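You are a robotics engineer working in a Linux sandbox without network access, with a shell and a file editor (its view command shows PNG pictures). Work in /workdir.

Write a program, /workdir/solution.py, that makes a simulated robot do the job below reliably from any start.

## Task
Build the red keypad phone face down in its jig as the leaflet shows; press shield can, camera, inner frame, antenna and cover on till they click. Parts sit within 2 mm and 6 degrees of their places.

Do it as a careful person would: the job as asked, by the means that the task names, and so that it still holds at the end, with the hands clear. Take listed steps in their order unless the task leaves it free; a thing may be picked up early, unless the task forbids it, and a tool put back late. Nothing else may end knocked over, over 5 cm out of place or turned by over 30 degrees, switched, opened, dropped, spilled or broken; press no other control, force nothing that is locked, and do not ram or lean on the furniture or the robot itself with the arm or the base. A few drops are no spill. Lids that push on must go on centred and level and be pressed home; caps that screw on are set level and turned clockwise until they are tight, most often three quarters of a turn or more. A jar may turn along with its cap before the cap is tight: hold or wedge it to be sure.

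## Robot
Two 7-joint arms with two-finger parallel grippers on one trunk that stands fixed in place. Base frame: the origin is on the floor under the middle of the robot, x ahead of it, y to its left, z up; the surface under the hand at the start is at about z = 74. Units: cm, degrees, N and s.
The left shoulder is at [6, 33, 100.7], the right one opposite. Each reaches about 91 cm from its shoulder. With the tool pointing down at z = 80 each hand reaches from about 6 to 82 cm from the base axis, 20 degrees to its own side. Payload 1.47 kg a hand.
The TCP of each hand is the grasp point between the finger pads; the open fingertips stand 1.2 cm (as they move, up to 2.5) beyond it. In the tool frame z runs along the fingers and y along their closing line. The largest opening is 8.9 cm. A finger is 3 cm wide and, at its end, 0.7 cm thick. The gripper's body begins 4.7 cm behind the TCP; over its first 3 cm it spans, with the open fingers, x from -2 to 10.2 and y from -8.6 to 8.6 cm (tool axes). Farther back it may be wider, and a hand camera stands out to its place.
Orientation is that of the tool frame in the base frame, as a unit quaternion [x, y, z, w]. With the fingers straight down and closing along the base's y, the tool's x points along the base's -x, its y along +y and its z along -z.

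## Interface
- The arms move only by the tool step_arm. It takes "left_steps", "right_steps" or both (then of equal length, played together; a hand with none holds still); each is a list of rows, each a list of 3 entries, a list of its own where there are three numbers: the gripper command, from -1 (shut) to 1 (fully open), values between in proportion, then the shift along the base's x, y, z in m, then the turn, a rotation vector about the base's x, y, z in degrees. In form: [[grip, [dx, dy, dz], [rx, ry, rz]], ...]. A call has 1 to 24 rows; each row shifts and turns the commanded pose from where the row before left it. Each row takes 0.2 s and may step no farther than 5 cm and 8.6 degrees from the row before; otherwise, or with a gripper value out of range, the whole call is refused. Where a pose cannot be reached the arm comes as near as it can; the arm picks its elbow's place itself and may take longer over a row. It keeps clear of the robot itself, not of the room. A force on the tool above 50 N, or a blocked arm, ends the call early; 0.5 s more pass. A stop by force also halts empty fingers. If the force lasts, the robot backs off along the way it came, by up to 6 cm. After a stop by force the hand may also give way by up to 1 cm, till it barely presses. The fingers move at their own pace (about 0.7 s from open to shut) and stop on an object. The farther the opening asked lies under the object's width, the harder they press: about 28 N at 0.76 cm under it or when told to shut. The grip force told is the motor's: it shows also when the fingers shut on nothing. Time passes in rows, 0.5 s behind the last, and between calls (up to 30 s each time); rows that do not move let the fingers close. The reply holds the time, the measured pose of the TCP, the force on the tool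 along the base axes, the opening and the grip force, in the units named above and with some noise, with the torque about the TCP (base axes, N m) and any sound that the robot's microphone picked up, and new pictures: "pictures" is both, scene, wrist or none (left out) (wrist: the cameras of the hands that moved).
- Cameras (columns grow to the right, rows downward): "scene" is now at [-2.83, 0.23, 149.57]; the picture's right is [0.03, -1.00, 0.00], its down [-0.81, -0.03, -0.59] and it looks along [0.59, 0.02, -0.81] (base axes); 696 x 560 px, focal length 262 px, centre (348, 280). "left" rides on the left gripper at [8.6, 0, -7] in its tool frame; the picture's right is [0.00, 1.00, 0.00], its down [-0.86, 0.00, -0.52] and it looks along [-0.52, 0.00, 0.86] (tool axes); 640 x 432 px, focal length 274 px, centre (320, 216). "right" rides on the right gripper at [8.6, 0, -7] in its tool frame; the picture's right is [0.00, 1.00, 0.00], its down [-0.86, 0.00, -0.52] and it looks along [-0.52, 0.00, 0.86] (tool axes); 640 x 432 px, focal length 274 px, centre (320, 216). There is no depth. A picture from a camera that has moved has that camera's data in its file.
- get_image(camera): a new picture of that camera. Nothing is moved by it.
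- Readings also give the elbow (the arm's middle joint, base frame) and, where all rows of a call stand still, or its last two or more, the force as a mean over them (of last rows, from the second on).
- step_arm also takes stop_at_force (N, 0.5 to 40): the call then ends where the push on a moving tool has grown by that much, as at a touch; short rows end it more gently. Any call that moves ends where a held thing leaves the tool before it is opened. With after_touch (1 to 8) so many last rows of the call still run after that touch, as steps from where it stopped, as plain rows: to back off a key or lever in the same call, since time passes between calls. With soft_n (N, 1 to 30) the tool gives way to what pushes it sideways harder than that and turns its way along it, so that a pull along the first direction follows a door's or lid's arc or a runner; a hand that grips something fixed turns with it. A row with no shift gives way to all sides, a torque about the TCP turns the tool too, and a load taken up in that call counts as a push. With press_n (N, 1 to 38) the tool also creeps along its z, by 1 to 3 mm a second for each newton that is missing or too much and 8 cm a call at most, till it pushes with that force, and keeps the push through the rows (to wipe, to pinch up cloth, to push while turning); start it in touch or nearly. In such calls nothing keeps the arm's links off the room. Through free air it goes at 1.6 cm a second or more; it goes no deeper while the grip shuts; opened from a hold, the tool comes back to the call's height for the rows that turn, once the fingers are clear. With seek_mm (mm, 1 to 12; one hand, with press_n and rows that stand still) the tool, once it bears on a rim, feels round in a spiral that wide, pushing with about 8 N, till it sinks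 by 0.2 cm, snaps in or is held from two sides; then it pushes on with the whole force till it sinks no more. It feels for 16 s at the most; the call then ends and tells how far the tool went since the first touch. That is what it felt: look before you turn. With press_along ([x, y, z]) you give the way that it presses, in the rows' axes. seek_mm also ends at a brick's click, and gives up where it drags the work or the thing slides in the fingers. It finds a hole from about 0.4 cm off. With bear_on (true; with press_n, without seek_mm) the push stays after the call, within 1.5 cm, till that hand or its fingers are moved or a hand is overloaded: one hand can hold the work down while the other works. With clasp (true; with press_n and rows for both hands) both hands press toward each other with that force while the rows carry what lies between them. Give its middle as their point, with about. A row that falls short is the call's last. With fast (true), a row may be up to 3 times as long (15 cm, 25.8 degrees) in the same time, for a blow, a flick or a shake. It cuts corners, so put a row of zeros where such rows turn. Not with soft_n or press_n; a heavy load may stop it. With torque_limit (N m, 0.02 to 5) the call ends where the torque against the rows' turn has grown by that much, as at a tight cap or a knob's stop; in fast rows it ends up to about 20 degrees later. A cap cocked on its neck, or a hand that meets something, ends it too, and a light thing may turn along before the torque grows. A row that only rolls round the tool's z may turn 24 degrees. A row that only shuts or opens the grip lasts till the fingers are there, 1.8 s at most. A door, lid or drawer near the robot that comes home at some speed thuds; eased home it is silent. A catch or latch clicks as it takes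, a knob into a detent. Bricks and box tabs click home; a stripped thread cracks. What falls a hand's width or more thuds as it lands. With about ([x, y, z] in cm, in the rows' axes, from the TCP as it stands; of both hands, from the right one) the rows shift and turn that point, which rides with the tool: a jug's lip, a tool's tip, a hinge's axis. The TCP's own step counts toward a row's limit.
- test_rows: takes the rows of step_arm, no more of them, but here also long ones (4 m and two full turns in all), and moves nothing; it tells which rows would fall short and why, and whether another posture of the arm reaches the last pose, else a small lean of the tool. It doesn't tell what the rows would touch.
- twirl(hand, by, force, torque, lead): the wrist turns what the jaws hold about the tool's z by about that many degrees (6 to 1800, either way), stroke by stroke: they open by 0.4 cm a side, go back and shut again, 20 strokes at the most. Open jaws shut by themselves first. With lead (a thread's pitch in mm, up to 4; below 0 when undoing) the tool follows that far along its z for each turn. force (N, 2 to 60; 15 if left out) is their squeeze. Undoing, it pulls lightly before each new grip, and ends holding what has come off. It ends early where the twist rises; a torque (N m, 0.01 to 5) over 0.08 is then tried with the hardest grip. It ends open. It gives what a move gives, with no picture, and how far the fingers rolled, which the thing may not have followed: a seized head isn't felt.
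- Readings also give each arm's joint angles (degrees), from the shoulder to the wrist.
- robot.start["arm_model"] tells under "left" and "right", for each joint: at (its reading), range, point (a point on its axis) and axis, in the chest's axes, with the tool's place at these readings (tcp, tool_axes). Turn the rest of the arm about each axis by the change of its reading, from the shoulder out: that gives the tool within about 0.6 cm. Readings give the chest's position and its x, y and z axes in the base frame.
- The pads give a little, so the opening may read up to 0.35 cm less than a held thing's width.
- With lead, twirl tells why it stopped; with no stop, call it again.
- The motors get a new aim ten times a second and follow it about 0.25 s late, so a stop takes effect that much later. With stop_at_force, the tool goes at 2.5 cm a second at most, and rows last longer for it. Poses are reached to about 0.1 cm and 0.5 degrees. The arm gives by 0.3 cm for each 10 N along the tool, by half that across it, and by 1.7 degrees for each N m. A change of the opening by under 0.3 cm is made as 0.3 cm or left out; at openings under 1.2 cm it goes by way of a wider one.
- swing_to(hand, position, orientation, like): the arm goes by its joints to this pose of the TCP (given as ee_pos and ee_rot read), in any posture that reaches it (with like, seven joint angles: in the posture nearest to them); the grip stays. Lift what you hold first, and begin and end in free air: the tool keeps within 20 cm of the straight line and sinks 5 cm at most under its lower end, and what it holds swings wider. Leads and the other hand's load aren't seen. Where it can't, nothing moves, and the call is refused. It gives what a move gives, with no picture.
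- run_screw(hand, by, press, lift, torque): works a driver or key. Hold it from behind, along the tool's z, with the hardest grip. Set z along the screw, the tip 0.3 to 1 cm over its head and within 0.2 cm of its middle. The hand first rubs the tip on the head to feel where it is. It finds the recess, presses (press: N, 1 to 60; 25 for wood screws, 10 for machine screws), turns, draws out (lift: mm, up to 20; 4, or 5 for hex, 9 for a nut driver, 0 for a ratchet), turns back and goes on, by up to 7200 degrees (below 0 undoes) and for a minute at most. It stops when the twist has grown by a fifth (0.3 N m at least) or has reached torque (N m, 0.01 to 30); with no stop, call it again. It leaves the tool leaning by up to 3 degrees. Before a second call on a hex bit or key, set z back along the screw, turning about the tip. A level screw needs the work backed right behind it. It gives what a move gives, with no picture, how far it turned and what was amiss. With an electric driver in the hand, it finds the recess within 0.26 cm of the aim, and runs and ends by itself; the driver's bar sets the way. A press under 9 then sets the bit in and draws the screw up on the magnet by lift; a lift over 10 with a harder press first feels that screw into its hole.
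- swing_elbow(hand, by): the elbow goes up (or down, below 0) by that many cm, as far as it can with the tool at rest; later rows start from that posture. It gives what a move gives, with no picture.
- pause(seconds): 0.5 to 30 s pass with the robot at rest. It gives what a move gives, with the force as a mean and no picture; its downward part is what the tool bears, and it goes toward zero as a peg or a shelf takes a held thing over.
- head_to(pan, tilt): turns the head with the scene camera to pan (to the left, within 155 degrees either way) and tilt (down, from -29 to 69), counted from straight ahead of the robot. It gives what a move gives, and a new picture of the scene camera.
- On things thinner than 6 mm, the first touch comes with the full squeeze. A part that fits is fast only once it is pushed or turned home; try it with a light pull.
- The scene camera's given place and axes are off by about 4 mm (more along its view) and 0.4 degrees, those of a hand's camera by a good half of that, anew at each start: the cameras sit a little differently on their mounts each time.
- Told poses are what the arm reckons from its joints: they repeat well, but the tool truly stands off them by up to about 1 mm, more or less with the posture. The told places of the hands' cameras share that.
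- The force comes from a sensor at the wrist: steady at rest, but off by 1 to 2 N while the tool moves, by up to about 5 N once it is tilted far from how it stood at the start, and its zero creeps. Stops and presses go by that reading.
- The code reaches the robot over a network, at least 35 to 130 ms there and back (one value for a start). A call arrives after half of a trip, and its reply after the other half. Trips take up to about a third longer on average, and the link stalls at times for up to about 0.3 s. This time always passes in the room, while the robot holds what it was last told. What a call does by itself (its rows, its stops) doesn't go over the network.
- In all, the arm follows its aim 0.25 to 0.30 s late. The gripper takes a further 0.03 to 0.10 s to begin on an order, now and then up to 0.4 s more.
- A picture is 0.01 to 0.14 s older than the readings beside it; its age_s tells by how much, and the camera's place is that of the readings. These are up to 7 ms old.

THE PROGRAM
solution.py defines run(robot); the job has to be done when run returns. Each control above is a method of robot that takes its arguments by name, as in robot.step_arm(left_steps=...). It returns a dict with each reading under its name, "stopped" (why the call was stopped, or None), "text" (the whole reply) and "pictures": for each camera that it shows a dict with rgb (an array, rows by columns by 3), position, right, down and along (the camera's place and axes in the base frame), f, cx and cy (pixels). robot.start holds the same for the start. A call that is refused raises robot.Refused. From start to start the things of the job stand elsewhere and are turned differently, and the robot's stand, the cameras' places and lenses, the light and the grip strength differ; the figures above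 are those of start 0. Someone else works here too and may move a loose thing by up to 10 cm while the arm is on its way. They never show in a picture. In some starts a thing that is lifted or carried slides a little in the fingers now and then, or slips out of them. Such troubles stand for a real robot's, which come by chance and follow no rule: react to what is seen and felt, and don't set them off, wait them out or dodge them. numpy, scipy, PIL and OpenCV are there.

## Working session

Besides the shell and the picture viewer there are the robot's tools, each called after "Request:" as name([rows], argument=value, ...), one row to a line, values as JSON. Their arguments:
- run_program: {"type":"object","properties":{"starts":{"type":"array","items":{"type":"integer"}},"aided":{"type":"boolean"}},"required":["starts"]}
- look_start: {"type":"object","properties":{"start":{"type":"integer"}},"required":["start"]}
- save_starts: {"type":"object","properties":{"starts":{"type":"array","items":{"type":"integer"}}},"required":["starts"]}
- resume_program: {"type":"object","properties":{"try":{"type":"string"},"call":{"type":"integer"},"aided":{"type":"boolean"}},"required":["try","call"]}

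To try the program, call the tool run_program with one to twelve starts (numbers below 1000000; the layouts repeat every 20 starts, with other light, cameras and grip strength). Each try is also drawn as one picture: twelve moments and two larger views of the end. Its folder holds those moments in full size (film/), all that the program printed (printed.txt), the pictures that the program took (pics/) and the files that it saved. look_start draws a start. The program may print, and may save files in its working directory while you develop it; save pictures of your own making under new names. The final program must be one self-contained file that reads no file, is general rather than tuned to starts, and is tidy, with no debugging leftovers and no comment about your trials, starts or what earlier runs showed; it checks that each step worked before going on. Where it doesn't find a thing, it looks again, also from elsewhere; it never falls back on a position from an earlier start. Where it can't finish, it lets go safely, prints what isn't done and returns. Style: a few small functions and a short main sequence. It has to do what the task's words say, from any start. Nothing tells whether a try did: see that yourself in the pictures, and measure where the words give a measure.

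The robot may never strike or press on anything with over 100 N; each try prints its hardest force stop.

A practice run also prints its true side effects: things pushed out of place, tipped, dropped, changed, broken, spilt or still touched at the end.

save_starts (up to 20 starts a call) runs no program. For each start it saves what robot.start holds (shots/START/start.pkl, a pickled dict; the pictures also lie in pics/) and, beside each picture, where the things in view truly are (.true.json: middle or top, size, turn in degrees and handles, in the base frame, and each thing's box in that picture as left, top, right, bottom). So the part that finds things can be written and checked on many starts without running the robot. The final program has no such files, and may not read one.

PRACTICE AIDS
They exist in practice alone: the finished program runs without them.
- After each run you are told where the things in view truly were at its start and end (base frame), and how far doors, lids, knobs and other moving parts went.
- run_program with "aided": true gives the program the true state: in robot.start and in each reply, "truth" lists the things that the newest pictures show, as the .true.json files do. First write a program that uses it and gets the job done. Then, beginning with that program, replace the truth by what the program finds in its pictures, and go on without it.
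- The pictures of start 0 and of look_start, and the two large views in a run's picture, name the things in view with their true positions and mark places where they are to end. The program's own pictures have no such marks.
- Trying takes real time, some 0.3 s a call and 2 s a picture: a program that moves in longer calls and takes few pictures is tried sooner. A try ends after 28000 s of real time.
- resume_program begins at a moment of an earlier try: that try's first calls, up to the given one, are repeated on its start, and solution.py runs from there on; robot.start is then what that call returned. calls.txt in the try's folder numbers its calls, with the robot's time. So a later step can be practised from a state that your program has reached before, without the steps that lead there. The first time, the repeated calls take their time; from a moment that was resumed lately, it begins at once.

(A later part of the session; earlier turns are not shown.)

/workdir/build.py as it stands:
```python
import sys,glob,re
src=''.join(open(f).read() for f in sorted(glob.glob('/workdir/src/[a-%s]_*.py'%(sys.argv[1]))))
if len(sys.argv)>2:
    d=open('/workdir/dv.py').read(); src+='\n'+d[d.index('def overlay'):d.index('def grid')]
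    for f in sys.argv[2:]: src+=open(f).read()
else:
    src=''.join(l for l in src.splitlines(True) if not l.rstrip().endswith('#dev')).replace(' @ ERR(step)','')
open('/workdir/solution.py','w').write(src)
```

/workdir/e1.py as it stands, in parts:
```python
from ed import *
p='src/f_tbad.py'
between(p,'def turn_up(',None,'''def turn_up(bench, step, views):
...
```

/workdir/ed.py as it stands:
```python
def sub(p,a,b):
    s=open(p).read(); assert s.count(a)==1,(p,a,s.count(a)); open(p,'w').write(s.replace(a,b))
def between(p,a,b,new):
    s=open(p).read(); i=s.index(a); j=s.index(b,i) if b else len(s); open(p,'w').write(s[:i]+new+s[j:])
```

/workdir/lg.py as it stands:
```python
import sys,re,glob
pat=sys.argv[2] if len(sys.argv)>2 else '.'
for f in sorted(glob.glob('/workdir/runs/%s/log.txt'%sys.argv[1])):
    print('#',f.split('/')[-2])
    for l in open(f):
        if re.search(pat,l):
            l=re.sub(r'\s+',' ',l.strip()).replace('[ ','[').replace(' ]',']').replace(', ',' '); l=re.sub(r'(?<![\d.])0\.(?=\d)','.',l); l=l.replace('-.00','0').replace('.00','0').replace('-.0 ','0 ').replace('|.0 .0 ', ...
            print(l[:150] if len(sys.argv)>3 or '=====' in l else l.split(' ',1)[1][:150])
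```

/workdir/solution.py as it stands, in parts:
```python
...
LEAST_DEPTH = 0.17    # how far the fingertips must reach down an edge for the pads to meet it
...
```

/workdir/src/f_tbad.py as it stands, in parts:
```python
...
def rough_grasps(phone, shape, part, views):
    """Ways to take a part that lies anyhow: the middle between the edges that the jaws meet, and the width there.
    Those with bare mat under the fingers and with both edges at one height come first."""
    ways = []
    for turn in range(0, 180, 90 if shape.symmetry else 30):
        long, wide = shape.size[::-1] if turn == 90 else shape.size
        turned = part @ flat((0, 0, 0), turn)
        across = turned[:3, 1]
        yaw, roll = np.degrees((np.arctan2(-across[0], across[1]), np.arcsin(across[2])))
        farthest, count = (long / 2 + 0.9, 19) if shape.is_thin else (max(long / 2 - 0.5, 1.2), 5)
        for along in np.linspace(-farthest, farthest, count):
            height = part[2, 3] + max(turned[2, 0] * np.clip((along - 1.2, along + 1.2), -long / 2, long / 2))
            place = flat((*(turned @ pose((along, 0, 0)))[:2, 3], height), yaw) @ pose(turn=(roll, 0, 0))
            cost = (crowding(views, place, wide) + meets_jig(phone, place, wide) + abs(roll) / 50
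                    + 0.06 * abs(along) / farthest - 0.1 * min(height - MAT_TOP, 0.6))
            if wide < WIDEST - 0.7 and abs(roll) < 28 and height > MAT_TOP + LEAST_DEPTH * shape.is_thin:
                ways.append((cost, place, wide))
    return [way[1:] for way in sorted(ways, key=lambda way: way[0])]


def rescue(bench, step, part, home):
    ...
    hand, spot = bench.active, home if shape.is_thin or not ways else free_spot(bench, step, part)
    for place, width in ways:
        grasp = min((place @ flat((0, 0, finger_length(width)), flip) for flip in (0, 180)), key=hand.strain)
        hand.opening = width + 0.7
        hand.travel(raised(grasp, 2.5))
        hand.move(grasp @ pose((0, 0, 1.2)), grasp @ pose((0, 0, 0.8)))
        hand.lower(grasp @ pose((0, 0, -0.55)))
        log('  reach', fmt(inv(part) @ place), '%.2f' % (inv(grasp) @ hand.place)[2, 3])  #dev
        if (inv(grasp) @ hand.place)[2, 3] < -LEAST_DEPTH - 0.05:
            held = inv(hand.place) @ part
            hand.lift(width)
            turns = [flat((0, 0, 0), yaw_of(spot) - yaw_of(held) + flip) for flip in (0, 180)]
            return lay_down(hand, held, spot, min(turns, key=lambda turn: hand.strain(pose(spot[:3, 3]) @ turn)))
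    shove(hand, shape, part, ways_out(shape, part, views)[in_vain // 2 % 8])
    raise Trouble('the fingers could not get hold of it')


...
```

View /workdir/v/sim.png

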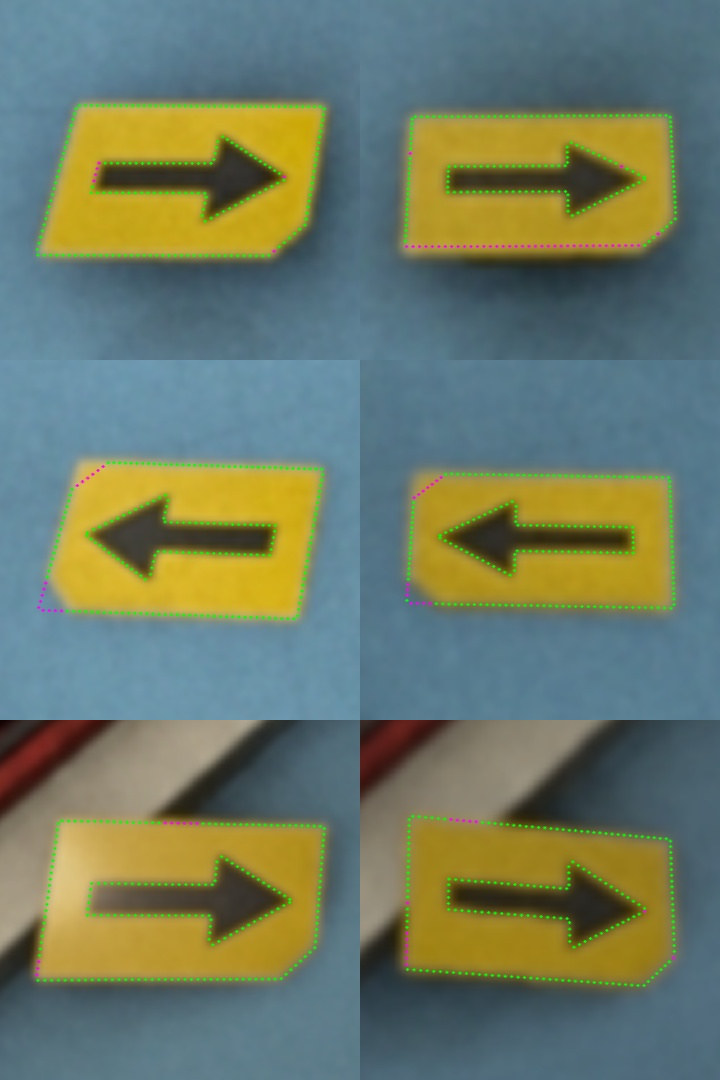

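Request:
run_program(starts=[0,1,3,4,7,8,9,10,12,13,14,16], aided=true)

```text
start 0: the program ran to its end; ended at 499 s after 256 calls; force stops 0; side effects: none; picture: runs/063_start0/film.png
truly, at the start (base frame, cm): gold earpiece middle [52.0, -24.5, 75.5], turned -90.0 degrees; small screen middle [41.0, 12.5, 75.5], turned -90.0 degrees; white keymat middle [43.0, -16.5, 75.5], turned -90.0 degrees; green main board middle [54.5, 12.5, 75.5], turned -90.0 degrees; blue vibration motor middle [59.0, -24.5, 75.6], turned -90.0 degrees; yellow sim card middle [44.5, -25.0, 75.3], turned -90.0 degrees; round loudspeaker middle [52.0, -16.5, 75.5], turned -90.0 degrees; white battery pack middle [41.0, 4.0, 75.5], turned -90.0 degrees; shield can middle [59.0, -16.5, 75.2], turned -90.0 degrees; square camera middle [66.5, -22.1, 74.8], turned 137.0 degrees; grey inner frame middle [54.5, 4.0, 75.0], turned -90.0 degrees; orange antenna middle [59.0, -32.0, 75.5], turned -90.0 degrees; red battery cover middle [49.9, 25.2, 75.4], turned 81.0 degrees; blue job board middle [50.0, -6.0, 75.9], turned -90.0 degrees; red face shell middle [54.0, -6.0, 75.9], turned -90.0 degrees
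truly, at the end (base frame, cm): gold earpiece middle [52.0, -24.5, 75.5], turned -90.0 degrees; small screen middle [41.0, 12.5, 75.5], turned -90.0 degrees; white keymat middle [43.0, -16.5, 75.5], turned -90.0 degrees; green main board middle [54.5, 12.5, 75.5], turned -90.0 degrees; blue vibration motor middle [59.0, -24.5, 75.6], turned -90.0 degrees; yellow sim card middle [44.6, -25.0, 75.3], turned -90.0 degrees; round loudspeaker middle [52.0, -16.5, 75.5], turned -90.0 degrees; white battery pack middle [41.0, 4.0, 75.5], turned -90.0 degrees; shield can middle [59.0, -16.5, 75.2], turned -90.0 degrees; grey inner frame middle [54.5, 4.0, 75.0], turned -90.0 degrees; red battery cover middle [49.9, 25.2, 75.4], turned 81.0 degrees; blue job board middle [50.0, -6.0, 75.9], turned -90.0 degrees; red face shell middle [54.0, -6.0, 75.9], turned -90.0 degrees; white usb lead middle [58.7, 55.3, 74.2]; white wide usb plug middle [56.6, 64.8, 74.4], turned 0.0 degrees; white small usb plug middle [60.8, 64.7, 74.4], turned 0.0 degrees
sim card: dropped
sim card: the fingers could not get hold of it
sim card: the fingers could not get hold of it
sim card: the fingers missed it
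sim card: the fingers could not get hold of it

start 1: the program ran to its end; ended at 268 s after 159 calls; force stops 0; side effects: none; picture: runs/063_start1/film.png
truly, at the start (base frame, cm): gold earpiece middle [52.0, -19.5, 75.5], turned -90.0 degrees; small screen middle [41.0, 17.5, 75.5], turned -90.0 degrees; white keymat middle [43.0, -11.5, 75.5], turned -90.0 degrees; green main board middle [54.5, 17.5, 75.5], turned -90.0 degrees; blue vibration motor middle [59.0, -19.5, 75.6], turned -90.0 degrees; yellow sim card middle [44.5, -20.0, 75.3], turned -90.0 degrees; round loudspeaker middle [52.0, -11.5, 75.5], turned -90.0 degrees; white battery pack middle [41.0, 9.0, 75.5], turned -90.0 degrees; shield can middle [59.0, -11.5, 75.2], turned -90.0 degrees; square camera middle [56.2, -26.7, 75.0], turned 30.0 degrees; grey inner frame middle [54.5, 9.0, 75.0], turned -90.0 degrees; orange antenna middle [59.0, -27.0, 75.5], turned -90.0 degrees; red battery cover middle [60.8, 29.0, 75.4], turned 78.0 degrees; blue job board middle [50.0, -1.0, 75.9], turned -90.0 degrees; red face shell middle [54.0, -1.0, 75.9], turned -90.0 degrees
truly, at the end (base frame, cm): gold earpiece middle [51.9, -19.7, 75.5], turned -90.0 degrees; small screen middle [41.0, 17.3, 75.5], turned -90.0 degrees; white keymat middle [42.9, -11.7, 75.5], turned -90.0 degrees; green main board middle [54.5, 17.3, 75.5], turned -90.0 degrees; blue vibration motor middle [58.9, -19.7, 75.6], turned -90.0 degrees; yellow sim card middle [44.4, -19.9, 75.3], turned -90.0 degrees; round loudspeaker middle [51.9, -11.7, 75.5], turned -90.0 degrees; white battery pack middle [41.0, 8.8, 75.5], turned -90.0 degrees; shield can middle [58.9, -11.7, 75.2], turned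 -90.0 degrees; grey inner frame middle [54.5, 8.8, 75.0], turned -90.0 degrees; red battery cover middle [60.8, 28.8, 75.4], turned 78.0 degrees; blue job board middle [49.9, -1.2, 75.9], turned -90.0 degrees; red face shell middle [53.9, -1.3, 75.9], turned -90.0 degrees; white usb lead middle [58.7, 60.3, 74.2]; white wide usb plug middle [56.6, 69.8, 74.4], turned 0.0 degrees; keypad phone leaflet middle [80.7, -6.4, 87.3], turned -96.0 degrees
sim card: dropped
sim card: the fingers could not get hold of it
sim card: the fingers could not get hold of it

start 3: the program ran to its end; ended at 306 s after 188 calls; force stops 0; side effects: none; picture: runs/063_start3/film.png
truly, at the start (base frame, cm): gold earpiece middle [42.0, -14.5, 75.5], turned -90.0 degrees; small screen middle [31.0, 22.5, 75.5], turned -90.0 degrees; white keymat middle [33.0, -6.5, 75.5], turned -90.0 degrees; green main board middle [44.5, 22.5, 75.5], turned -90.0 degrees; blue vibration motor middle [49.0, -14.5, 75.6], turned -90.0 degrees; yellow sim card middle [34.5, -15.0, 75.3], turned -90.0 degrees; round loudspeaker middle [42.0, -6.5, 75.5], turned -90.0 degrees; white battery pack middle [31.0, 14.0, 75.5], turned -90.0 degrees; shield can middle [49.0, -6.5, 75.2], turned -90.0 degrees; square camera middle [53.6, -9.6, 75.0], turned -133.0 degrees; grey inner frame middle [48.1, 14.5, 75.0], turned -102.0 degrees; orange antenna middle [49.0, -22.0, 75.5], turned -90.0 degrees; red battery cover middle [51.6, 36.4, 75.4], turned 138.0 degrees; red face shell middle [44.0, 4.0, 75.9], turned -90.0 degrees; blue job board middle [40.0, 4.0, 75.9], turned -90.0 degrees; keypad phone leaflet middle [70.9, -0.2, 87.3], turned -94.0 degrees
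truly, at the end (base frame, cm): gold earpiece middle [42.0, -14.5, 75.5], turned -90.0 degrees; small screen middle [31.0, 22.5, 75.5], turned -90.0 degrees; white keymat middle [33.0, -6.5, 75.5], turned -90.0 degrees; green main board middle [44.5, 22.5, 75.5], turned -90.0 degrees; blue vibration motor middle [49.0, -14.5, 75.6], turned -90.0 degrees; yellow sim card middle [34.5, -14.9, 75.3], turned -89.0 degrees; round loudspeaker middle [42.0, -6.5, 75.5], turned -90.0 degrees; white battery pack middle [31.0, 14.0, 75.5], turned -90.0 degrees; shield can middle [49.0, -6.5, 75.2], turned -90.0 degrees; grey inner frame middle [48.1, 14.5, 75.0], turned -102.0 degrees; red battery cover middle [51.6, 36.4, 75.4], turned 138.0 degrees; blue job board middle [40.0, 4.0, 75.9], turned -90.0 degrees; red face shell middle [44.0, 4.0, 75.9], turned -90.0 degrees; white usb lead middle [48.7, 65.3, 74.2]; white wide usb plug middle [46.6, 74.8, 74.4], turned 0.0 degrees; keypad phone leaflet middle [70.9, -0.2, 87.3], turned -94.0 degrees
sim card: dropped
sim card: dropped

start 4: the program ran to its end; ended at 431 s after 255 calls; force stops 1, the hardest at 50 N; side effects: none; picture: runs/063_start4/film.png
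truly, at the start (base frame, cm): gold earpiece middle [42.0, -9.5, 75.5], turned -90.0 degrees; small screen middle [31.0, 27.5, 75.5], turned -90.0 degrees; white keymat middle [33.0, -1.5, 75.5], turned -90.0 degrees; green main board middle [44.5, 27.5, 75.5], turned -90.0 degrees; blue vibration motor middle [49.0, -9.5, 75.6], turned -90.0 degrees; yellow sim card middle [34.5, -10.0, 75.3], turned -90.0 degrees; round loudspeaker middle [42.0, -1.5, 75.5], turned -90.0 degrees; white battery pack middle [31.0, 19.0, 75.5], turned -90.0 degrees; shield can middle [49.0, -1.5, 75.2], turned -90.0 degrees; grey inner frame middle [51.7, 36.6, 75.0], turned -71.0 degrees; orange antenna middle [49.0, -17.0, 75.5], turned -90.0 degrees; red battery cover middle [33.2, 38.1, 75.4], turned -153.0 degrees; red face shell middle [44.0, 9.0, 75.9], turned -90.0 degrees; blue job board middle [40.0, 9.0, 75.9], turned -90.0 degrees; keypad phone leaflet middle [68.8, 6.1, 87.3], turned -91.0 degrees
truly, at the end (base frame, cm): small screen middle [31.0, 27.5, 75.5], turned -90.0 degrees; white keymat middle [33.0, -1.5, 75.5], turned -90.0 degrees; green main board middle [44.5, 27.5, 75.5], turned -90.0 degrees; blue vibration motor middle [49.0, -9.5, 75.6], turned -90.0 degrees; yellow sim card middle [43.2, 13.3, 75.1], turned -53.0 degrees; round loudspeaker middle [42.0, -1.5, 75.5], turned -90.0 degrees; white battery pack middle [31.0, 19.0, 75.5], turned -90.0 degrees; shield can middle [49.0, -1.5, 75.2], turned -90.0 degrees; grey inner frame middle [51.7, 36.6, 75.0], turned -71.0 degrees; red battery cover middle [33.2, 38.1, 75.4], turned -153.0 degrees; red face shell middle [44.0, 9.0, 75.9], turned -90.0 degrees; blue job board middle [40.0, 9.0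, 75.9], turned -90.0 degrees; keypad phone leaflet middle [68.8, 6.1, 87.3], turned -91.0 degrees
sim card: dropped
sim card: dropped
sim card: the fingers could not get hold of it
sim card: the fingers could not get hold of it
sim card: the fingers could not get hold of it
sim card: the fingers could not get hold of it
sim card: the fingers missed it

start 7: the program ran to its end; ended at 463 s after 259 calls; force stops 0; side effects: none; picture: runs/063_start7/film.png
truly, at the start (base frame, cm): gold earpiece middle [42.0, -14.5, 75.5], turned -90.0 degrees; small screen middle [31.0, 22.5, 75.5], turned -90.0 degrees; white keymat middle [33.0, -6.5, 75.5], turned -90.0 degrees; green main board middle [44.5, 22.5, 75.5], turned -90.0 degrees; blue vibration motor middle [49.0, -14.5, 75.6], turned -90.0 degrees; yellow sim card middle [34.5, -15.0, 75.3], turned -90.0 degrees; round loudspeaker middle [42.0, -6.5, 75.5], turned -90.0 degrees; white battery pack middle [31.0, 14.0, 75.5], turned -90.0 degrees; shield can middle [49.0, -6.5, 75.2], turned -90.0 degrees; grey inner frame middle [48.3, 13.7, 75.0], turned -103.0 degrees; orange antenna middle [49.0, -22.0, 75.5], turned -90.0 degrees; red battery cover middle [44.6, 34.1, 75.4], turned 69.0 degrees; red face shell middle [44.0, 4.0, 75.9], turned -90.0 degrees; keypad phone leaflet middle [70.7, 1.6, 87.3], turned -98.0 degrees; blue job board middle [40.0, 4.0, 75.9], turned -90.0 degrees
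truly, at the end (base frame, cm): small screen middle [31.4, 21.3, 75.5], turned -91.0 degrees; white keymat middle [32.9, -7.7, 75.5], turned -91.0 degrees; green main board middle [44.9, 21.0, 75.5], turned -91.0 degrees; yellow sim card middle [54.0, 5.1, 74.6], turned -89.0 degrees; round loudspeaker middle [41.9, -7.9, 75.5], turned -91.0 degrees; white battery pack middle [31.3, 12.8, 75.5], turned -91.0 degrees; shield can middle [48.9, -8.0, 75.2], turned -91.0 degrees; grey inner frame middle [47.7, 12.3, 75.0], turned -105.0 degrees; orange antenna middle [48.7, -23.5, 75.5], turned -91.0 degrees; red battery cover middle [45.2, 32.6, 75.4], turned 68.0 degrees; red face shell middle [44.1, 2.5, 75.9], turned -91.0 degrees; blue job board middle [40.1, 2.6, 75.9], turned -91.0 degrees; keypad phone leaflet middle [70.7, 1.6, 87.3], turned -98.0 degrees
sim card: dropped
sim card: the fingers missed it
sim card: the fingers could not get hold of it
sim card: the fingers missed it
sim card: the fingers could not get hold of it
sim card: the fingers could not get hold of it
sim card: the fingers could not get hold of it
sim card: the fingers could not get hold of it

start 8: the program ran to its end; ended at 475 s after 256 calls; force stops 0; side effects: none; picture: runs/063_start8/film.png
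truly, at the start (base frame, cm): gold earpiece middle [47.0, -24.5, 75.5], turned -90.0 degrees; small screen middle [36.0, 12.5, 75.5], turned -90.0 degrees; white keymat middle [38.0, -16.5, 75.5], turned -90.0 degrees; green main board middle [49.5, 12.5, 75.5], turned -90.0 degrees; blue vibration motor middle [54.0, -24.5, 75.6], turned -90.0 degrees; yellow sim card middle [39.5, -25.0, 75.3], turned -90.0 degrees; round loudspeaker middle [47.0, -16.5, 75.5], turned -90.0 degrees; white battery pack middle [36.0, 4.0, 75.5], turned -90.0 degrees; shield can middle [54.0, -16.5, 75.2], turned -90.0 degrees; grey inner frame middle [49.5, 4.0, 75.0], turned -90.0 degrees; orange antenna middle [54.0, -32.0, 75.5], turned -90.0 degrees; red battery cover middle [54.0, 21.0, 75.4], turned 99.0 degrees; red face shell middle [49.0, -6.0, 75.9], turned -90.0 degrees; blue job board middle [45.0, -6.0, 75.9], turned -90.0 degrees; keypad phone leaflet middle [76.1, 3.5, 87.3], turned -94.0 degrees
truly, at the end (base frame, cm): gold earpiece middle [47.0, -24.5, 75.5], turned -90.0 degrees; small screen middle [36.0, 12.5, 75.5], turned -90.0 degrees; white keymat middle [38.0, -16.5, 75.5], turned -90.0 degrees; green main board middle [49.5, 12.5, 75.5], turned -90.0 degrees; blue vibration motor middle [54.0, -24.5, 75.6], turned -90.0 degrees; yellow sim card middle [46.7, -11.3, 74.6], turned -103.0 degrees; round loudspeaker middle [47.0, -16.5, 75.5], turned -90.0 degrees; white battery pack middle [36.0, 4.0, 75.5], turned -90.0 degrees; shield can middle [54.0, -16.5, 75.2], turned -90.0 degrees; grey inner frame middle [49.5, 4.0, 75.0], turned -90.0 degrees; orange antenna middle [54.0, -32.0, 75.5], turned -90.0 degrees; red battery cover middle [54.0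, 21.0, 75.4], turned 99.0 degrees; red face shell middle [49.0, -6.0, 75.9], turned -90.0 degrees; blue job board middle [45.0, -6.0, 75.9], turned -90.0 degrees; white usb lead middle [53.7, 55.3, 74.2]; white wide usb plug middle [51.6, 64.8, 74.4], turned 0.0 degrees
sim card: dropped
sim card: the fingers could not get hold of it
sim card: the fingers could not get hold of it
sim card: the fingers could not get hold of it
sim card: the fingers could not get hold of it
sim card: the fingers could not get hold of it
sim card: it could not be pushed to the edge of the mat

start 9: the program ran to its end; ended at 516 s after 264 calls; force stops 0; side effects: none; picture: runs/063_start9/film.png
truly, at the start (base frame, cm): gold earpiece middle [42.0, -29.5, 75.5], turned -90.0 degrees; small screen middle [31.0, 7.5, 75.5], turned -90.0 degrees; white keymat middle [33.0, -21.5, 75.5], turned -90.0 degrees; green main board middle [44.5, 7.5, 75.5], turned -90.0 degrees; blue vibration motor middle [49.0, -29.5, 75.6], turned -90.0 degrees; yellow sim card middle [34.5, -30.0, 75.3], turned -90.0 degrees; round loudspeaker middle [42.0, -21.5, 75.5], turned -90.0 degrees; white battery pack middle [31.0, -1.0, 75.5], turned -90.0 degrees; shield can middle [49.0, -21.5, 75.2], turned -90.0 degrees; square camera middle [52.7, -33.5, 75.0], turned -12.0 degrees; grey inner frame middle [47.9, 22.6, 75.0], turned -148.0 degrees; orange antenna middle [49.0, -37.0, 75.5], turned -90.0 degrees; red battery cover middle [32.2, 16.9, 75.4], turned 111.0 degrees; red face shell middle [44.0, -11.0, 75.9], turned -90.0 degrees; blue job board middle [40.0, -11.0, 75.9], turned -90.0 degrees; keypad phone leaflet middle [70.6, -10.8, 87.3], turned -93.0 degrees
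truly, at the end (base frame, cm): gold earpiece middle [42.0, -29.5, 75.5], turned -90.0 degrees; small screen middle [31.0, 7.5, 75.5], turned -90.0 degrees; white keymat middle [33.0, -21.5, 75.5], turned -90.0 degrees; green main board middle [44.5, 7.5, 75.5], turned -90.0 degrees; blue vibration motor middle [49.0, -29.5, 75.6], turned -90.0 degrees; yellow sim card middle [47.0, -10.9, 75.4], turned -16.0 degrees; round loudspeaker middle [42.0, -21.5, 75.5], turned -90.0 degrees; white battery pack middle [31.0, -1.0, 75.5], turned -90.0 degrees; shield can middle [49.0, -21.5, 75.2], turned -90.0 degrees; square camera middle [52.7, -33.5, 75.0], turned -12.0 degrees; grey inner frame middle [47.9, 22.6, 75.0], turned -148.0 degrees; red battery cover middle [32.2, 16.9, 75.4], turned 111.0 degrees; red face shell middle [44.0, -11.0, 75.9], turned -90.0 degrees; blue job board middle [40.0, -11.0, 75.9], turned -90.0 degrees; keypad phone leaflet middle [70.6, -10.8, 87.3], turned -93.0 degrees; white usb lead middle [48.7, 50.3, 74.2]
sim card: dropped
sim card: the fingers could not get hold of it
sim card: the fingers could not get hold of it
sim card: the fingers could not get hold of it
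sim card: the fingers could not get hold of it
sim card: the fingers could not get hold of it
sim card: the fingers could not get hold of it
sim card: the fingers could not get hold of it
sim card: the fingers could not get hold of it

start 10: the program ran to its end; ended at 454 s after 261 calls; force stops 0; side effects: none; picture: runs/063_start10/film.png
truly, at the start (base frame, cm): gold earpiece middle [42.0, -24.5, 75.5], turned -90.0 degrees; small screen middle [31.0, 12.5, 75.5], turned -90.0 degrees; white keymat middle [33.0, -16.5, 75.5], turned -90.0 degrees; green main board middle [44.5, 12.5, 75.5], turned -90.0 degrees; blue vibration motor middle [49.0, -24.5, 75.6], turned -90.0 degrees; yellow sim card middle [34.5, -25.0, 75.3], turned -90.0 degrees; round loudspeaker middle [42.0, -16.5, 75.5], turned -90.0 degrees; white battery pack middle [31.0, 4.0, 75.5], turned -90.0 degrees; shield can middle [49.0, -16.5, 75.2], turned -90.0 degrees; square camera middle [30.3, -26.4, 75.0], turned -162.0 degrees; grey inner frame middle [44.5, 4.0, 75.0], turned -90.0 degrees; orange antenna middle [49.0, -32.0, 75.5], turned -90.0 degrees; red battery cover middle [35.1, 21.2, 75.4], turned 81.0 degrees; red face shell middle [44.0, -6.0, 75.9], turned -90.0 degrees; blue job board middle [40.0, -6.0, 75.9], turned -90.0 degrees; keypad phone leaflet middle [70.6, 1.1, 87.3], turned -92.0 degrees
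truly, at the end (base frame, cm): gold earpiece middle [42.0, -24.5, 75.5], turned -90.0 degrees; small screen middle [31.0, 12.5, 75.5], turned -90.0 degrees; white keymat middle [33.0, -16.5, 75.5], turned -90.0 degrees; green main board middle [44.5, 12.5, 75.5], turned -90.0 degrees; blue vibration motor middle [49.0, -24.5, 75.6], turned -90.0 degrees; yellow sim card middle [42.9, -1.9, 75.2], turned -105.0 degrees; round loudspeaker middle [42.0, -16.5, 75.5], turned -90.0 degrees; white battery pack middle [31.0, 4.0, 75.5], turned -90.0 degrees; shield can middle [49.0, -16.5, 75.2], turned -90.0 degrees; grey inner frame middle [44.5, 4.0, 75.0], turned -90.0 degrees; orange antenna middle [49.0, -32.0, 75.5], turned -90.0 degrees; red battery cover middle [35.1, 21.2, 75.4], turned 81.0 degrees; red face shell middle [44.0, -6.0, 75.9], turned -90.0 degrees; blue job board middle [40.0, -6.0, 75.9], turned -90.0 degrees; white usb lead middle [48.7, 55.3, 74.2]; keypad phone leaflet middle [70.6, 1.1, 87.3], turned -92.0 degrees
sim card: dropped
sim card: dropped
sim card: the fingers could not get hold of it
sim card: the fingers could not get hold of it
sim card: the fingers could not get hold of it
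sim card: the fingers could not get hold of it
sim card: the fingers could not get hold of it

start 12: the program ran to its end; ended at 282 s after 167 calls; force stops 0; side effects: none; picture: runs/063_start12/film.png
truly, at the start (base frame, cm): gold earpiece middle [42.0, -24.5, 75.5], turned -90.0 degrees; small screen middle [31.0, 12.5, 75.5], turned -90.0 degrees; white keymat middle [33.0, -16.5, 75.5], turned -90.0 degrees; green main board middle [44.5, 12.5, 75.5], turned -90.0 degrees; blue vibration motor middle [49.0, -24.5, 75.6], turned -90.0 degrees; yellow sim card middle [34.5, -25.0, 75.3], turned -90.0 degrees; round loudspeaker middle [42.0, -16.5, 75.5], turned -90.0 degrees; white battery pack middle [31.0, 4.0, 75.5], turned -90.0 degrees; shield can middle [49.0, -16.5, 75.2], turned -90.0 degrees; square camera middle [31.3, -28.1, 75.0], turned 76.0 degrees; grey inner frame middle [44.5, 4.0, 75.0], turned -90.0 degrees; orange antenna middle [49.0, -32.0, 75.5], turned -90.0 degrees; red battery cover middle [39.1, 24.9, 75.4], turned -141.0 degrees; red face shell middle [44.0, -6.0, 75.9], turned -90.0 degrees; blue job board middle [40.0, -6.0, 75.9], turned -90.0 degrees; keypad phone leaflet middle [70.7, -11.7, 87.3], turned -90.0 degrees
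truly, at the end (base frame, cm): gold earpiece middle [42.0, -24.5, 75.5], turned -90.0 degrees; small screen middle [31.0, 12.5, 75.5], turned -90.0 degrees; white keymat middle [33.0, -16.5, 75.5], turned -90.0 degrees; green main board middle [44.5, 12.5, 75.5], turned -90.0 degrees; blue vibration motor middle [49.0, -24.5, 75.6], turned -90.0 degrees; yellow sim card middle [34.7, -25.0, 75.3], turned -90.0 degrees; round loudspeaker middle [42.0, -16.5, 75.5], turned -90.0 degrees; white battery pack middle [31.0, 4.0, 75.5], turned -90.0 degrees; shield can middle [49.0, -16.5, 75.2], turned -90.0 degrees; square camera middle [31.3, -28.1, 75.0], turned 76.0 degrees; grey inner frame middle [44.5, 4.0, 75.0], turned -90.0 degrees; red battery cover middle [39.1, 24.9, 75.4], turned -141.0 degrees; blue job board middle [40.0, -6.0, 75.9], turned -90.0 degrees; red face shell middle [44.0, -6.0, 75.9], turned -90.0 degrees; white usb lead middle [48.7, 55.3, 74.2]; white wide usb plug middle [46.6, 64.8, 74.4], turned 0.0 degrees
sim card: dropped
sim card: the fingers could not get hold of it
sim card: the fingers could not get hold of it

start 13: the program ran to its end; ended at 432 s after 254 calls; force stops 0; side effects: none; picture: runs/063_start13/film.png
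truly, at the start (base frame, cm): gold earpiece middle [47.0, -19.5, 75.5], turned -90.0 degrees; small screen middle [36.0, 17.5, 75.5], turned -90.0 degrees; white keymat middle [38.0, -11.5, 75.5], turned -90.0 degrees; green main board middle [49.5, 17.5, 75.5], turned -90.0 degrees; blue vibration motor middle [54.0, -19.5, 75.6], turned -90.0 degrees; yellow sim card middle [39.5, -20.0, 75.3], turned -90.0 degrees; round loudspeaker middle [47.0, -11.5, 75.5], turned -90.0 degrees; white battery pack middle [36.0, 9.0, 75.5], turned -90.0 degrees; shield can middle [54.0, -11.5, 75.2], turned -90.0 degrees; square camera middle [60.4, -26.1, 75.0], turned 168.0 degrees; grey inner frame middle [49.5, 9.0, 75.0], turned -90.0 degrees; orange antenna middle [54.0, -27.0, 75.5], turned -90.0 degrees; red battery cover middle [46.8, 28.8, 75.4], turned 50.0 degrees; blue job board middle [45.0, -1.0, 75.9], turned -90.0 degrees; red face shell middle [49.0, -1.0, 75.9], turned -90.0 degrees
truly, at the end (base frame, cm): small screen middle [36.0, 17.5, 75.5], turned -90.0 degrees; white keymat middle [38.0, -11.5, 75.5], turned -90.0 degrees; green main board middle [49.5, 17.5, 75.5], turned -90.0 degrees; yellow sim card middle [48.2, 5.2, 74.6], turned -54.0 degrees; round loudspeaker middle [47.0, -11.5, 75.5], turned -90.0 degrees; white battery pack middle [36.0, 9.0, 75.5], turned -90.0 degrees; shield can middle [54.0, -11.5, 75.2], turned -90.0 degrees; square camera middle [60.4, -26.1, 75.0], turned 168.0 degrees; grey inner frame middle [50.3, 12.5, 75.0], turned -100.0 degrees; orange antenna middle [54.0, -27.0, 75.5], turned -90.0 degrees; red battery cover middle [46.8, 28.8, 75.4], turned 50.0 degrees; blue job board middle [45.0, -1.0, 75.9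], turned -90.0 degrees; red face shell middle [49.0, -1.0, 75.9], turned -90.0 degrees; keypad phone leaflet middle [74.5, -6.9, 87.3], turned -87.0 degrees
sim card: dropped
sim card: dropped
sim card: the fingers could not get hold of it
sim card: the fingers could not get hold of it
sim card: the fingers could not get hold of it

start 14: the program ran to its end; ended at 246 s after 132 calls; force stops 0; side effects: none; picture: runs/063_start14/film.png
truly, at the start (base frame, cm): gold earpiece middle [42.0, -24.5, 75.5], turned -90.0 degrees; small screen middle [31.0, 12.5, 75.5], turned -90.0 degrees; white keymat middle [33.0, -16.5, 75.5], turned -90.0 degrees; green main board middle [44.5, 12.5, 75.5], turned -90.0 degrees; blue vibration motor middle [49.0, -24.5, 75.6], turned -90.0 degrees; yellow sim card middle [34.5, -25.0, 75.3], turned -90.0 degrees; round loudspeaker middle [42.0, -16.5, 75.5], turned -90.0 degrees; white battery pack middle [31.0, 4.0, 75.5], turned -90.0 degrees; shield can middle [49.0, -16.5, 75.2], turned -90.0 degrees; grey inner frame middle [44.5, 4.0, 75.0], turned -90.0 degrees; orange antenna middle [49.0, -32.0, 75.5], turned -90.0 degrees; red battery cover middle [46.9, 22.1, 75.4], turned -77.0 degrees; red face shell middle [44.0, -6.0, 75.9], turned -90.0 degrees; keypad phone leaflet middle [69.1, 2.0, 87.3], turned -86.0 degrees; blue job board middle [40.0, -6.0, 75.9], turned -90.0 degrees
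truly, at the end (base frame, cm): gold earpiece middle [42.0, -24.5, 75.5], turned -90.0 degrees; small screen middle [31.0, 12.5, 75.5], turned -90.0 degrees; white keymat middle [33.0, -16.5, 75.5], turned -90.0 degrees; green main board middle [44.5, 12.5, 75.5], turned -90.0 degrees; blue vibration motor middle [49.0, -24.5, 75.6], turned -90.0 degrees; yellow sim card middle [34.5, -25.1, 75.3], turned -90.0 degrees; round loudspeaker middle [42.0, -16.5, 75.5], turned -90.0 degrees; white battery pack middle [31.0, 4.0, 75.5], turned -90.0 degrees; shield can middle [49.0, -16.5, 75.2], turned -90.0 degrees; grey inner frame middle [44.5, 4.0, 75.0], turned -90.0 degrees; red battery cover middle [46.9, 22.1, 75.4], turned -77.0 degrees; blue job board middle [40.0, -6.0, 75.9], turned -90.0 degrees; red face shell middle [44.0, -6.0, 75.9], turned -90.0 degrees; white usb lead middle [48.7, 55.3, 74.2]; white wide usb plug middle [46.6, 64.8, 74.4], turned 0.0 degrees; white small usb plug middle [50.8, 64.7, 74.4], turned 0.0 degrees
sim card: it slipped out of the fingers

start 16: the program ran to its end; ended at 449 s after 263 calls; force stops 0; side effects: none; picture: runs/063_start16/film.png
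truly, at the start (base frame, cm): gold earpiece middle [42.0, -9.5, 75.5], turned -90.0 degrees; small screen middle [31.0, 27.5, 75.5], turned -90.0 degrees; white keymat middle [33.0, -1.5, 75.5], turned -90.0 degrees; green main board middle [44.5, 27.5, 75.5], turned -90.0 degrees; blue vibration motor middle [49.0, -9.5, 75.6], turned -90.0 degrees; yellow sim card middle [34.5, -10.0, 75.3], turned -90.0 degrees; round loudspeaker middle [42.0, -1.5, 75.5], turned -90.0 degrees; white battery pack middle [31.0, 19.0, 75.5], turned -90.0 degrees; shield can middle [49.0, -1.5, 75.2], turned -90.0 degrees; square camera middle [57.3, -21.4, 74.4], turned -177.0 degrees; grey inner frame middle [44.5, 19.0, 75.0], turned -90.0 degrees; orange antenna middle [49.0, -17.0, 75.5], turned -90.0 degrees; red battery cover middle [40.7, 38.0, 75.4], turned -117.0 degrees; keypad phone leaflet middle [69.9, 1.3, 87.3], turned -93.0 degrees; red face shell middle [44.0, 9.0, 75.9], turned -90.0 degrees; blue job board middle [40.0, 9.0, 75.9], turned -90.0 degrees
truly, at the end (base frame, cm): gold earpiece middle [42.0, -9.5, 75.5], turned -90.0 degrees; small screen middle [31.0, 27.5, 75.5], turned -90.0 degrees; white keymat middle [33.0, -1.5, 75.5], turned -90.0 degrees; green main board middle [44.5, 27.5, 75.5], turned -90.0 degrees; blue vibration motor middle [49.0, -9.5, 75.6], turned -90.0 degrees; yellow sim card middle [39.4, 13.8, 75.0], turned -71.0 degrees; round loudspeaker middle [42.0, -1.5, 75.5], turned -90.0 degrees; white battery pack middle [31.0, 19.0, 75.5], turned -90.0 degrees; shield can middle [49.0, -1.5, 75.2], turned -90.0 degrees; square camera middle [57.3, -21.4, 74.4], turned -177.0 degrees; grey inner frame middle [44.5, 19.0,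 75.0], turned -90.0 degrees; orange antenna middle [49.0, -17.0, 75.5], turned -90.0 degrees; red battery cover middle [40.7, 38.0, 75.4], turned -117.0 degrees; blue job board middle [40.0, 9.0, 75.9], turned -90.0 degrees; red face shell middle [44.0, 9.0, 75.9], turned -90.0 degrees; keypad phone leaflet middle [69.9, 1.3, 87.3], turned -93.0 degrees
sim card: dropped
sim card: dropped
sim card: the fingers could not get hold of it
sim card: the fingers could not get hold of it
sim card: the fingers could not get hold of it
sim card: the fingers could not get hold of it
sim card: the fingers could not get hold of it
```

```bash
cd /workdir && for s in 4 8 10 12 16; do python lg.py "063_start$s" 'DROP|found|reach|OK|FAILED|gap|STOPPED|SHOVE' | cut -c1-100 | grep -v 't0 .* T\[[0-9.]* [-0-9.]* 75.3\] y[-0-9]* t0 \[75.3\|gap 2\.[45]' | head -34; done
```

```text
# 063_start4
DROP [3.3 -3.98 0.]
found left [47.25 4.79 75.15|21.3 -2.2 4.1] t21 .92 T[47.4 4.7 75.1] y5 t21 [74.6 75.6]
reach [.02 -1.75 .40|-16.6 16.6 88.9] -.25
gap 1.51 1.50
OK sim card
DROP [-.99 4. 0.]
found left [43.15 13.02 75.24|-24.0 4.1 23.8] t24 .90 T[43.3 12.9 75.2] y26 t24 [74.6 75.9]
reach [-.07 -.17 .42|17.7 -17.7 88.7] -.16
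reach [-.06 -.38 .35|17.7 -17.7 88.7] -.13
reach [-.04 -.59 .27|17.7 -17.7 88.7] .06
reach [-.03 -.79 .18|17.7 -17.7 88.7] .12
reach [-.02 -10 .10|17.7 -17.7 88.7] .28
SHOVE [-.79 3.95 -.06|112.4] [2.50 0 0|.0] True .37
found left [43.15 13.06 75.19|-23.3 3.7 23.4] t23 .91 T[43.3 13.0 75.2] y26 t23 [74.6 75.8]
SHOVE [-.79 3.99 -.11|112.1] [2.50 0 0|-.0] True .41
found left [43.14 13.12 75.21|-22.9 3.1 23.1] t22 .91 T[43.2 13.0 75.2] y25 t23 [74.6 75.8]
reach [-.06 1.75 .41|17.1 -17.1 88.8] .05
reach [-.06 1.51 .41|17.1 -17.1 88.8] -.06
reach [-.06 1.27 .41|17.1 -17.1 88.8] -.14
reach [-.06 1.03 .41|17.1 -17.1 88.8] -.20
reach [-.06 .79 .41|17.1 -17.1 88.8] -.07
SHOVE [-.80 4.05 -.09|67.0] [2.50 0 0|-.0] True .49
found left [43.12 13.09 75.21|-22.8 3.5 23.1] t22 .92 T[43.3 13.0 75.2] y25 t23 [74.6 75.8]
SHOVE [-.81 4.02 -.09|66.9] [2.50 0 0|-.0] True .48
found left [43.14 13.12 75.20|-22.6 3.3 22.9] t22 .91 T[43.3 13.0 75.2] y25 t22 [74.6 75.8]
reach [-.06 1.52 .40|16.8 -16.8 88.9] -.06
reach [-.06 1.28 .40|16.8 -16.8 88.9] -.16
reach [-.06 1.04 .40|16.8 -16.8 88.9] -.24
STOPPED stopped in row 2 (left hand): the force on the tool passed its limit at 50 N (the readings a
gap .67 1.50
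FAILED sim card T[43.2 13.3 75.1] y37 t19 [74.6 75.6]
# 063_start8
DROP [-1.15 -3.41 0.]
found right [48.75 -10.84 75.12|14.0 3.6 -45.1] t14 .87 T[48.6 -10.8 75.0] y-46 t15 [74.6 75.4]
reach [-.03 -2.10 .23|-8.9 8.9 89.7] -.08
reach [-.03 -1.87 .23|-8.9 8.9 89.7] .02
reach [-.03 -1.63 .23|-8.9 8.9 89.7] -.01
reach [-.03 -1.39 .23|-8.9 8.9 89.7] -.04
reach [-.03 -1.15 .23|-8.9 8.9 89.7] -.09
SHOVE [-.40 -4.82 -.31|-89.2] [2.50 0 0|-.0] True .73
found right [48.75 -10.85 75.12|14.2 4.0 -45.0] t14 .83 T[48.6 -10.8 75.0] y-46 t15 [74.6 75.4]
SHOVE [-.41 -4.83 -.31|-89.2] [2.50 0 0|.0] True .75
found right [48.76 -10.83 75.10|14.2 4.0 -45.3] t14 .88 T[48.6 -10.8 75.0] y-46 t15 [74.6 75.4]
reach [-.04 -1.87 .23|-8.9 8.9 89.7] .03
reach [-.04 -1.63 .23|-8.9 8.9 89.7] .02
reach [-.04 -1.39 .23|-8.9 8.9 89.7] -.04
reach [-.04 -1.15 .23|-8.9 8.9 89.7] -.08
reach [-.04 -.91 .23|-8.9 8.9 89.7] -.10
SHOVE [-.40 -4.81 -.33|0 0 -134.5] [2.50 0 0|-.0] True .99
found right [48.77 -10.86 75.09|13.6 3.2 -45.1] t13 .87 T[48.6 -10.8 75.0] y-46 t15 [74.6 75.4]
SHOVE [-.38 -4.84 -.33|0 0 -134.3] [2.50 0 0|-.0] True .98
found right [48.75 -10.85 75.12|14.2 3.8 -44.9] t14 .81 T[48.6 -10.8 75.0] y-46 t15 [74.6 75.4]
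reach [-.04 -1.63 .23|-9.0 9.0 89.7] -.01
reach [-.04 -1.39 .23|-9.0 9.0 89.7] -.03
reach [-.04 -1.15 .23|-9.0 9.0 89.7] -.09
reach [-.04 -.91 .23|-9.0 9.0 89.7] -.15
reach [-.04 -.67 .23|-9.0 9.0 89.7] -.20
SHOVE [-.41 -4.83 -.30|0 0 -179.0] [2.50 0 0|.0] False -.02
found right [46.80 -11.34 74.75|-13.7] t0 .99 T[46.7 -11.3 74.6] y-13 t0 [74.6 74.7]
SHOVE [-2.35 -5.33 0|-13.5] [110 0 0|.0] True .86
found right [46.81 -11.34 74.77|-13.7] t0 .99 T[46.7 -11.3 74.6] y-13 t0 [74.6 74.7]
SHOVE [-2.34 -5.33 0|-13.5] [110 0 0|.0] True .82
found right [46.82 -11.33 74.74|-13.8] t0 .98 T[46.7 -11.3 74.6] y-13 t0 [74.6 74.7]
SHOVE [-2.33 -5.32 0|-13.6] [110 0 0|.0] True .86
found right [46.82 -11.33 74.76|-13.7] t0 .99 T[46.7 -11.3 74.6] y-13 t0 [74.6 74.7]
# 063_start10
DROP [3.1 4.01 0.]
found right [47.20 -1.82 75.19|-24.2 -1.0 -1.3] t24 .92 T[47.2 -1.9 75.2] y-2 t24 [74.6 75.7]
reach [.01 1.71 .45|19.0 -19.0 88.5] .22
reach [.01 1.47 .45|19.0 -19.0 88.5] -.34
gap 1.48 1.50
OK sim card
DROP [-.94 3.64 0.]
found right [42.92 -1.84 75.19|-22.2 -3.6 -14.2] t22 .92 T[42.9 -1.9 75.2] y-16 t22 [74.6 75.8]
reach [.05 1.99 .41|16.9 -16.9 88.8] .43
reach [.05 1.75 .41|16.9 -16.9 88.8] .31
reach [.05 1.51 .41|16.9 -16.9 88.8] .25
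reach [.05 1.27 .41|16.9 -16.9 88.8] -.06
reach [.05 1.03 .41|16.9 -16.9 88.8] -.15
SHOVE [-1.15 4.09 -.17|76.9] [2.50 0 0|.0] True .57
found right [42.95 -1.84 75.16|-22.0 -3.8 -14.1] t22 .92 T[42.9 -1.9 75.2] y-15 t22 [74.6 75.8]
SHOVE [-1.12 4.09 -.21|77.1] [2.50 0 0|.0] True .61
found right [42.91 -1.84 75.21|-22.2 -3.4 -14.2] t22 .92 T[42.9 -1.9 75.2] y-15 t22 [74.6 75.8]
reach [.05 1.75 .41|17.0 -17.0 88.8] .29
reach [.05 1.51 .41|17.0 -17.0 88.8] .23
reach [.05 1.27 .41|17.0 -17.0 88.8] -.07
reach [.05 1.03 .41|17.0 -17.0 88.8] -.18
reach [.05 .79 .41|17.0 -17.0 88.8] -.20
SHOVE [-1.16 4.09 -.16|121.9] [2.50 0 0|.0] True .43
found right [42.93 -1.83 75.21|-21.8 -3.6 -13.9] t22 .92 T[42.9 -1.9 75.2] y-15 t22 [74.6 75.7]
SHOVE [-1.14 4.10 -.16|122.2] [2.50 0 0|.0] True .45
found right [42.94 -1.82 75.15|-21.5 -3.5 -13.8] t21 .92 T[42.9 -1.9 75.2] y-15 t22 [74.6 75.7]
reach [.04 1.52 .40|16.4 -16.4 88.9] .27
reach [.04 1.28 .40|16.4 -16.4 88.9] 0
reach [.04 1.04 .40|16.4 -16.4 88.9] -.08
reach [.04 .80 .40|16.4 -16.4 88.9] -.01
reach [.04 .56 .40|16.4 -16.4 88.9] .05
SHOVE [-1.14 4.11 -.22|32.3] [2.50 0 0|-.0] True .77
FAILED sim card T[42.9 -1.9 75.2] y-15 t22 [74.6 75.7]
# 063_start12
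DROP [.18 -3.42 0.]
found right [44.06 -10.57 75.12|17.2 -7.4 31.1] t18 .91 T[44.1 -10.6 75.0] y33 t18 [74.6 75.5]
reach [.06 -2.08 .28|-11.4 11.4 89.5] .02
reach [.06 -1.84 .28|-11.4 11.4 89.5] -.03
reach [.06 -1.60 .28|-11.4 11.4 89.5] -.08
reach [.06 -1.36 .28|-11.4 11.4 89.5] -.14
reach [.06 -1.12 .28|-11.4 11.4 89.5] -.17
SHOVE [.11 -4.61 -.26|0 0 -105.0] [2.50 0 0|.0] True .60
found right [44.08 -10.55 75.08|17.4 -8.1 30.9] t18 .90 T[44.1 -10.6 75.0] y33 t17 [74.6 75.5]
SHOVE [.13 -4.60 -.30|0 0 -105.3] [2.50 0 0|-.0] True .64
found right [44.07 -10.58 75.11|17.4 -7.3 31.2] t18 .91 T[44.1 -10.6 75.0] y33 t17 [74.6 75.5]
reach [.06 -1.84 .28|-11.6 11.6 89.5] -.02
reach [.06 -1.60 .28|-11.6 11.6 89.5] -.05
reach [.06 -1.36 .28|-11.6 11.6 89.5] -.15
reach [.06 -1.12 .28|-11.6 11.6 89.5] -.18
reach [.06 -.88 .28|-11.6 11.6 89.5] -.24
gap 1.48 1.50
OK sim card
# 063_start16
DROP [.31 -3.51 0.]
found left [43.83 4.97 75.23|25.6 -1.0 .6] t25 .90 T[43.8 5.0 75.2] y1 t25 [74.6 75.8]
reach [.01 -1.93 .47|-20.1 20.1 88.4] -.18
reach [.01 -1.69 .47|-20.1 20.1 88.4] -.26
gap 1.52 1.50
OK sim card
DROP [-4.79 4.02 0.]
found left [39.52 13.09 75.29|-26.5 2.8 20.2] t26 .88 T[39.5 13.1 75.3] y23 t26 [74.6 75.9]
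reach [-.06 .02 .46|20.1 -20.1 88.4] -.05
reach [-.06 -.22 .46|20.1 -20.1 88.4] -.18
reach [-.05 -.42 .39|20.1 -20.1 88.4] -.19
reach [-.04 -.62 .30|20.1 -20.1 88.4] -.03
reach [-.03 -.81 .20|20.1 -20.1 88.4] .11
SHOVE [-4.50 4.09 -.09|109.0] [2.50 0 0|.0] True .31
found left [39.52 13.33 75.22|-23.8 1.4 17.0] t23 .91 T[39.5 13.3 75.2] y19 t23 [74.6 75.8]
SHOVE [-4.50 4.33 -.16|106.3] [2.50 0 0|.0] True .45
found left [39.48 13.36 75.26|-24.0 1.2 15.8] t23 .91 T[39.5 13.4 75.2] y18 t23 [74.6 75.8]
reach [-.04 1.96 .44|18.5 -18.5 88.6] .32
reach [-.04 -.19 .44|18.5 -18.5 88.6] -.11
reach [-.03 -.40 .37|18.5 -18.5 88.6] -.04
reach [-.02 -.60 .28|18.5 -18.5 88.6] -.05
reach [-.02 -.80 .19|18.5 -18.5 88.6] -.02
SHOVE [-4.54 4.36 -.13|60.2] [2.50 0 0|.0] True .50
found left [39.44 13.75 75.05|-14.8 .5 18.7] t14 .91 T[39.4 13.8 75.0] y19 t15 [74.6 75.4]
SHOVE [-4.58 4.75 -.33|153.6] [2.50 0 0|.0] True .88
found left [39.43 13.77 75.04|-14.8 .5 18.6] t14 .91 T[39.4 13.8 75.0] y19 t15 [74.6 75.4]
reach [-.01 1.84 .29|11.4 -11.4 89.5] .33
reach [-.01 2.08 .29|11.4 -11.4 89.5] .36
reach [-.01 .88 .29|11.4 -11.4 89.5] .06
reach [-.01 1.12 .29|11.4 -11.4 89.5] .11
reach [-.01 .64 .29|11.4 -11.4 89.5] .24
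SHOVE [-4.59 4.77 -.34|18.4] [2.50 0 0|-.0] True 1.06
FAILED sim card T[39.4 13.8 75.0] y19 t15 [74.6 75.4]
```

```bash
cd /workdir && cat > e2.py <<'EOF'
from ed import *
sub('src/f_tbad.py','(long / 2 + 0.9, 19)','(long / 2 + 0.8, 15)')
sub('src/f_tbad.py','< -LEAST_DEPTH - 0.05:','< -LEAST_DEPTH - (0.05 if in_vain < 2 else -0.02):')
EOF
python e2.py; python build.py g && python -c "import solution" && wc -l solution.py && awk 'length>120' solution.py; grep -n "log(\|show(\|DEV\|ERR\|truth\|#dev\|time\." solution.py; python -m pyflakes solution.py 2>&1 | head; cp solution.py cand064.py; rm -rf src_old064; cp -r src src_old064
```

```text
1344 solution.py
python3.13: No module named pyflakes
```

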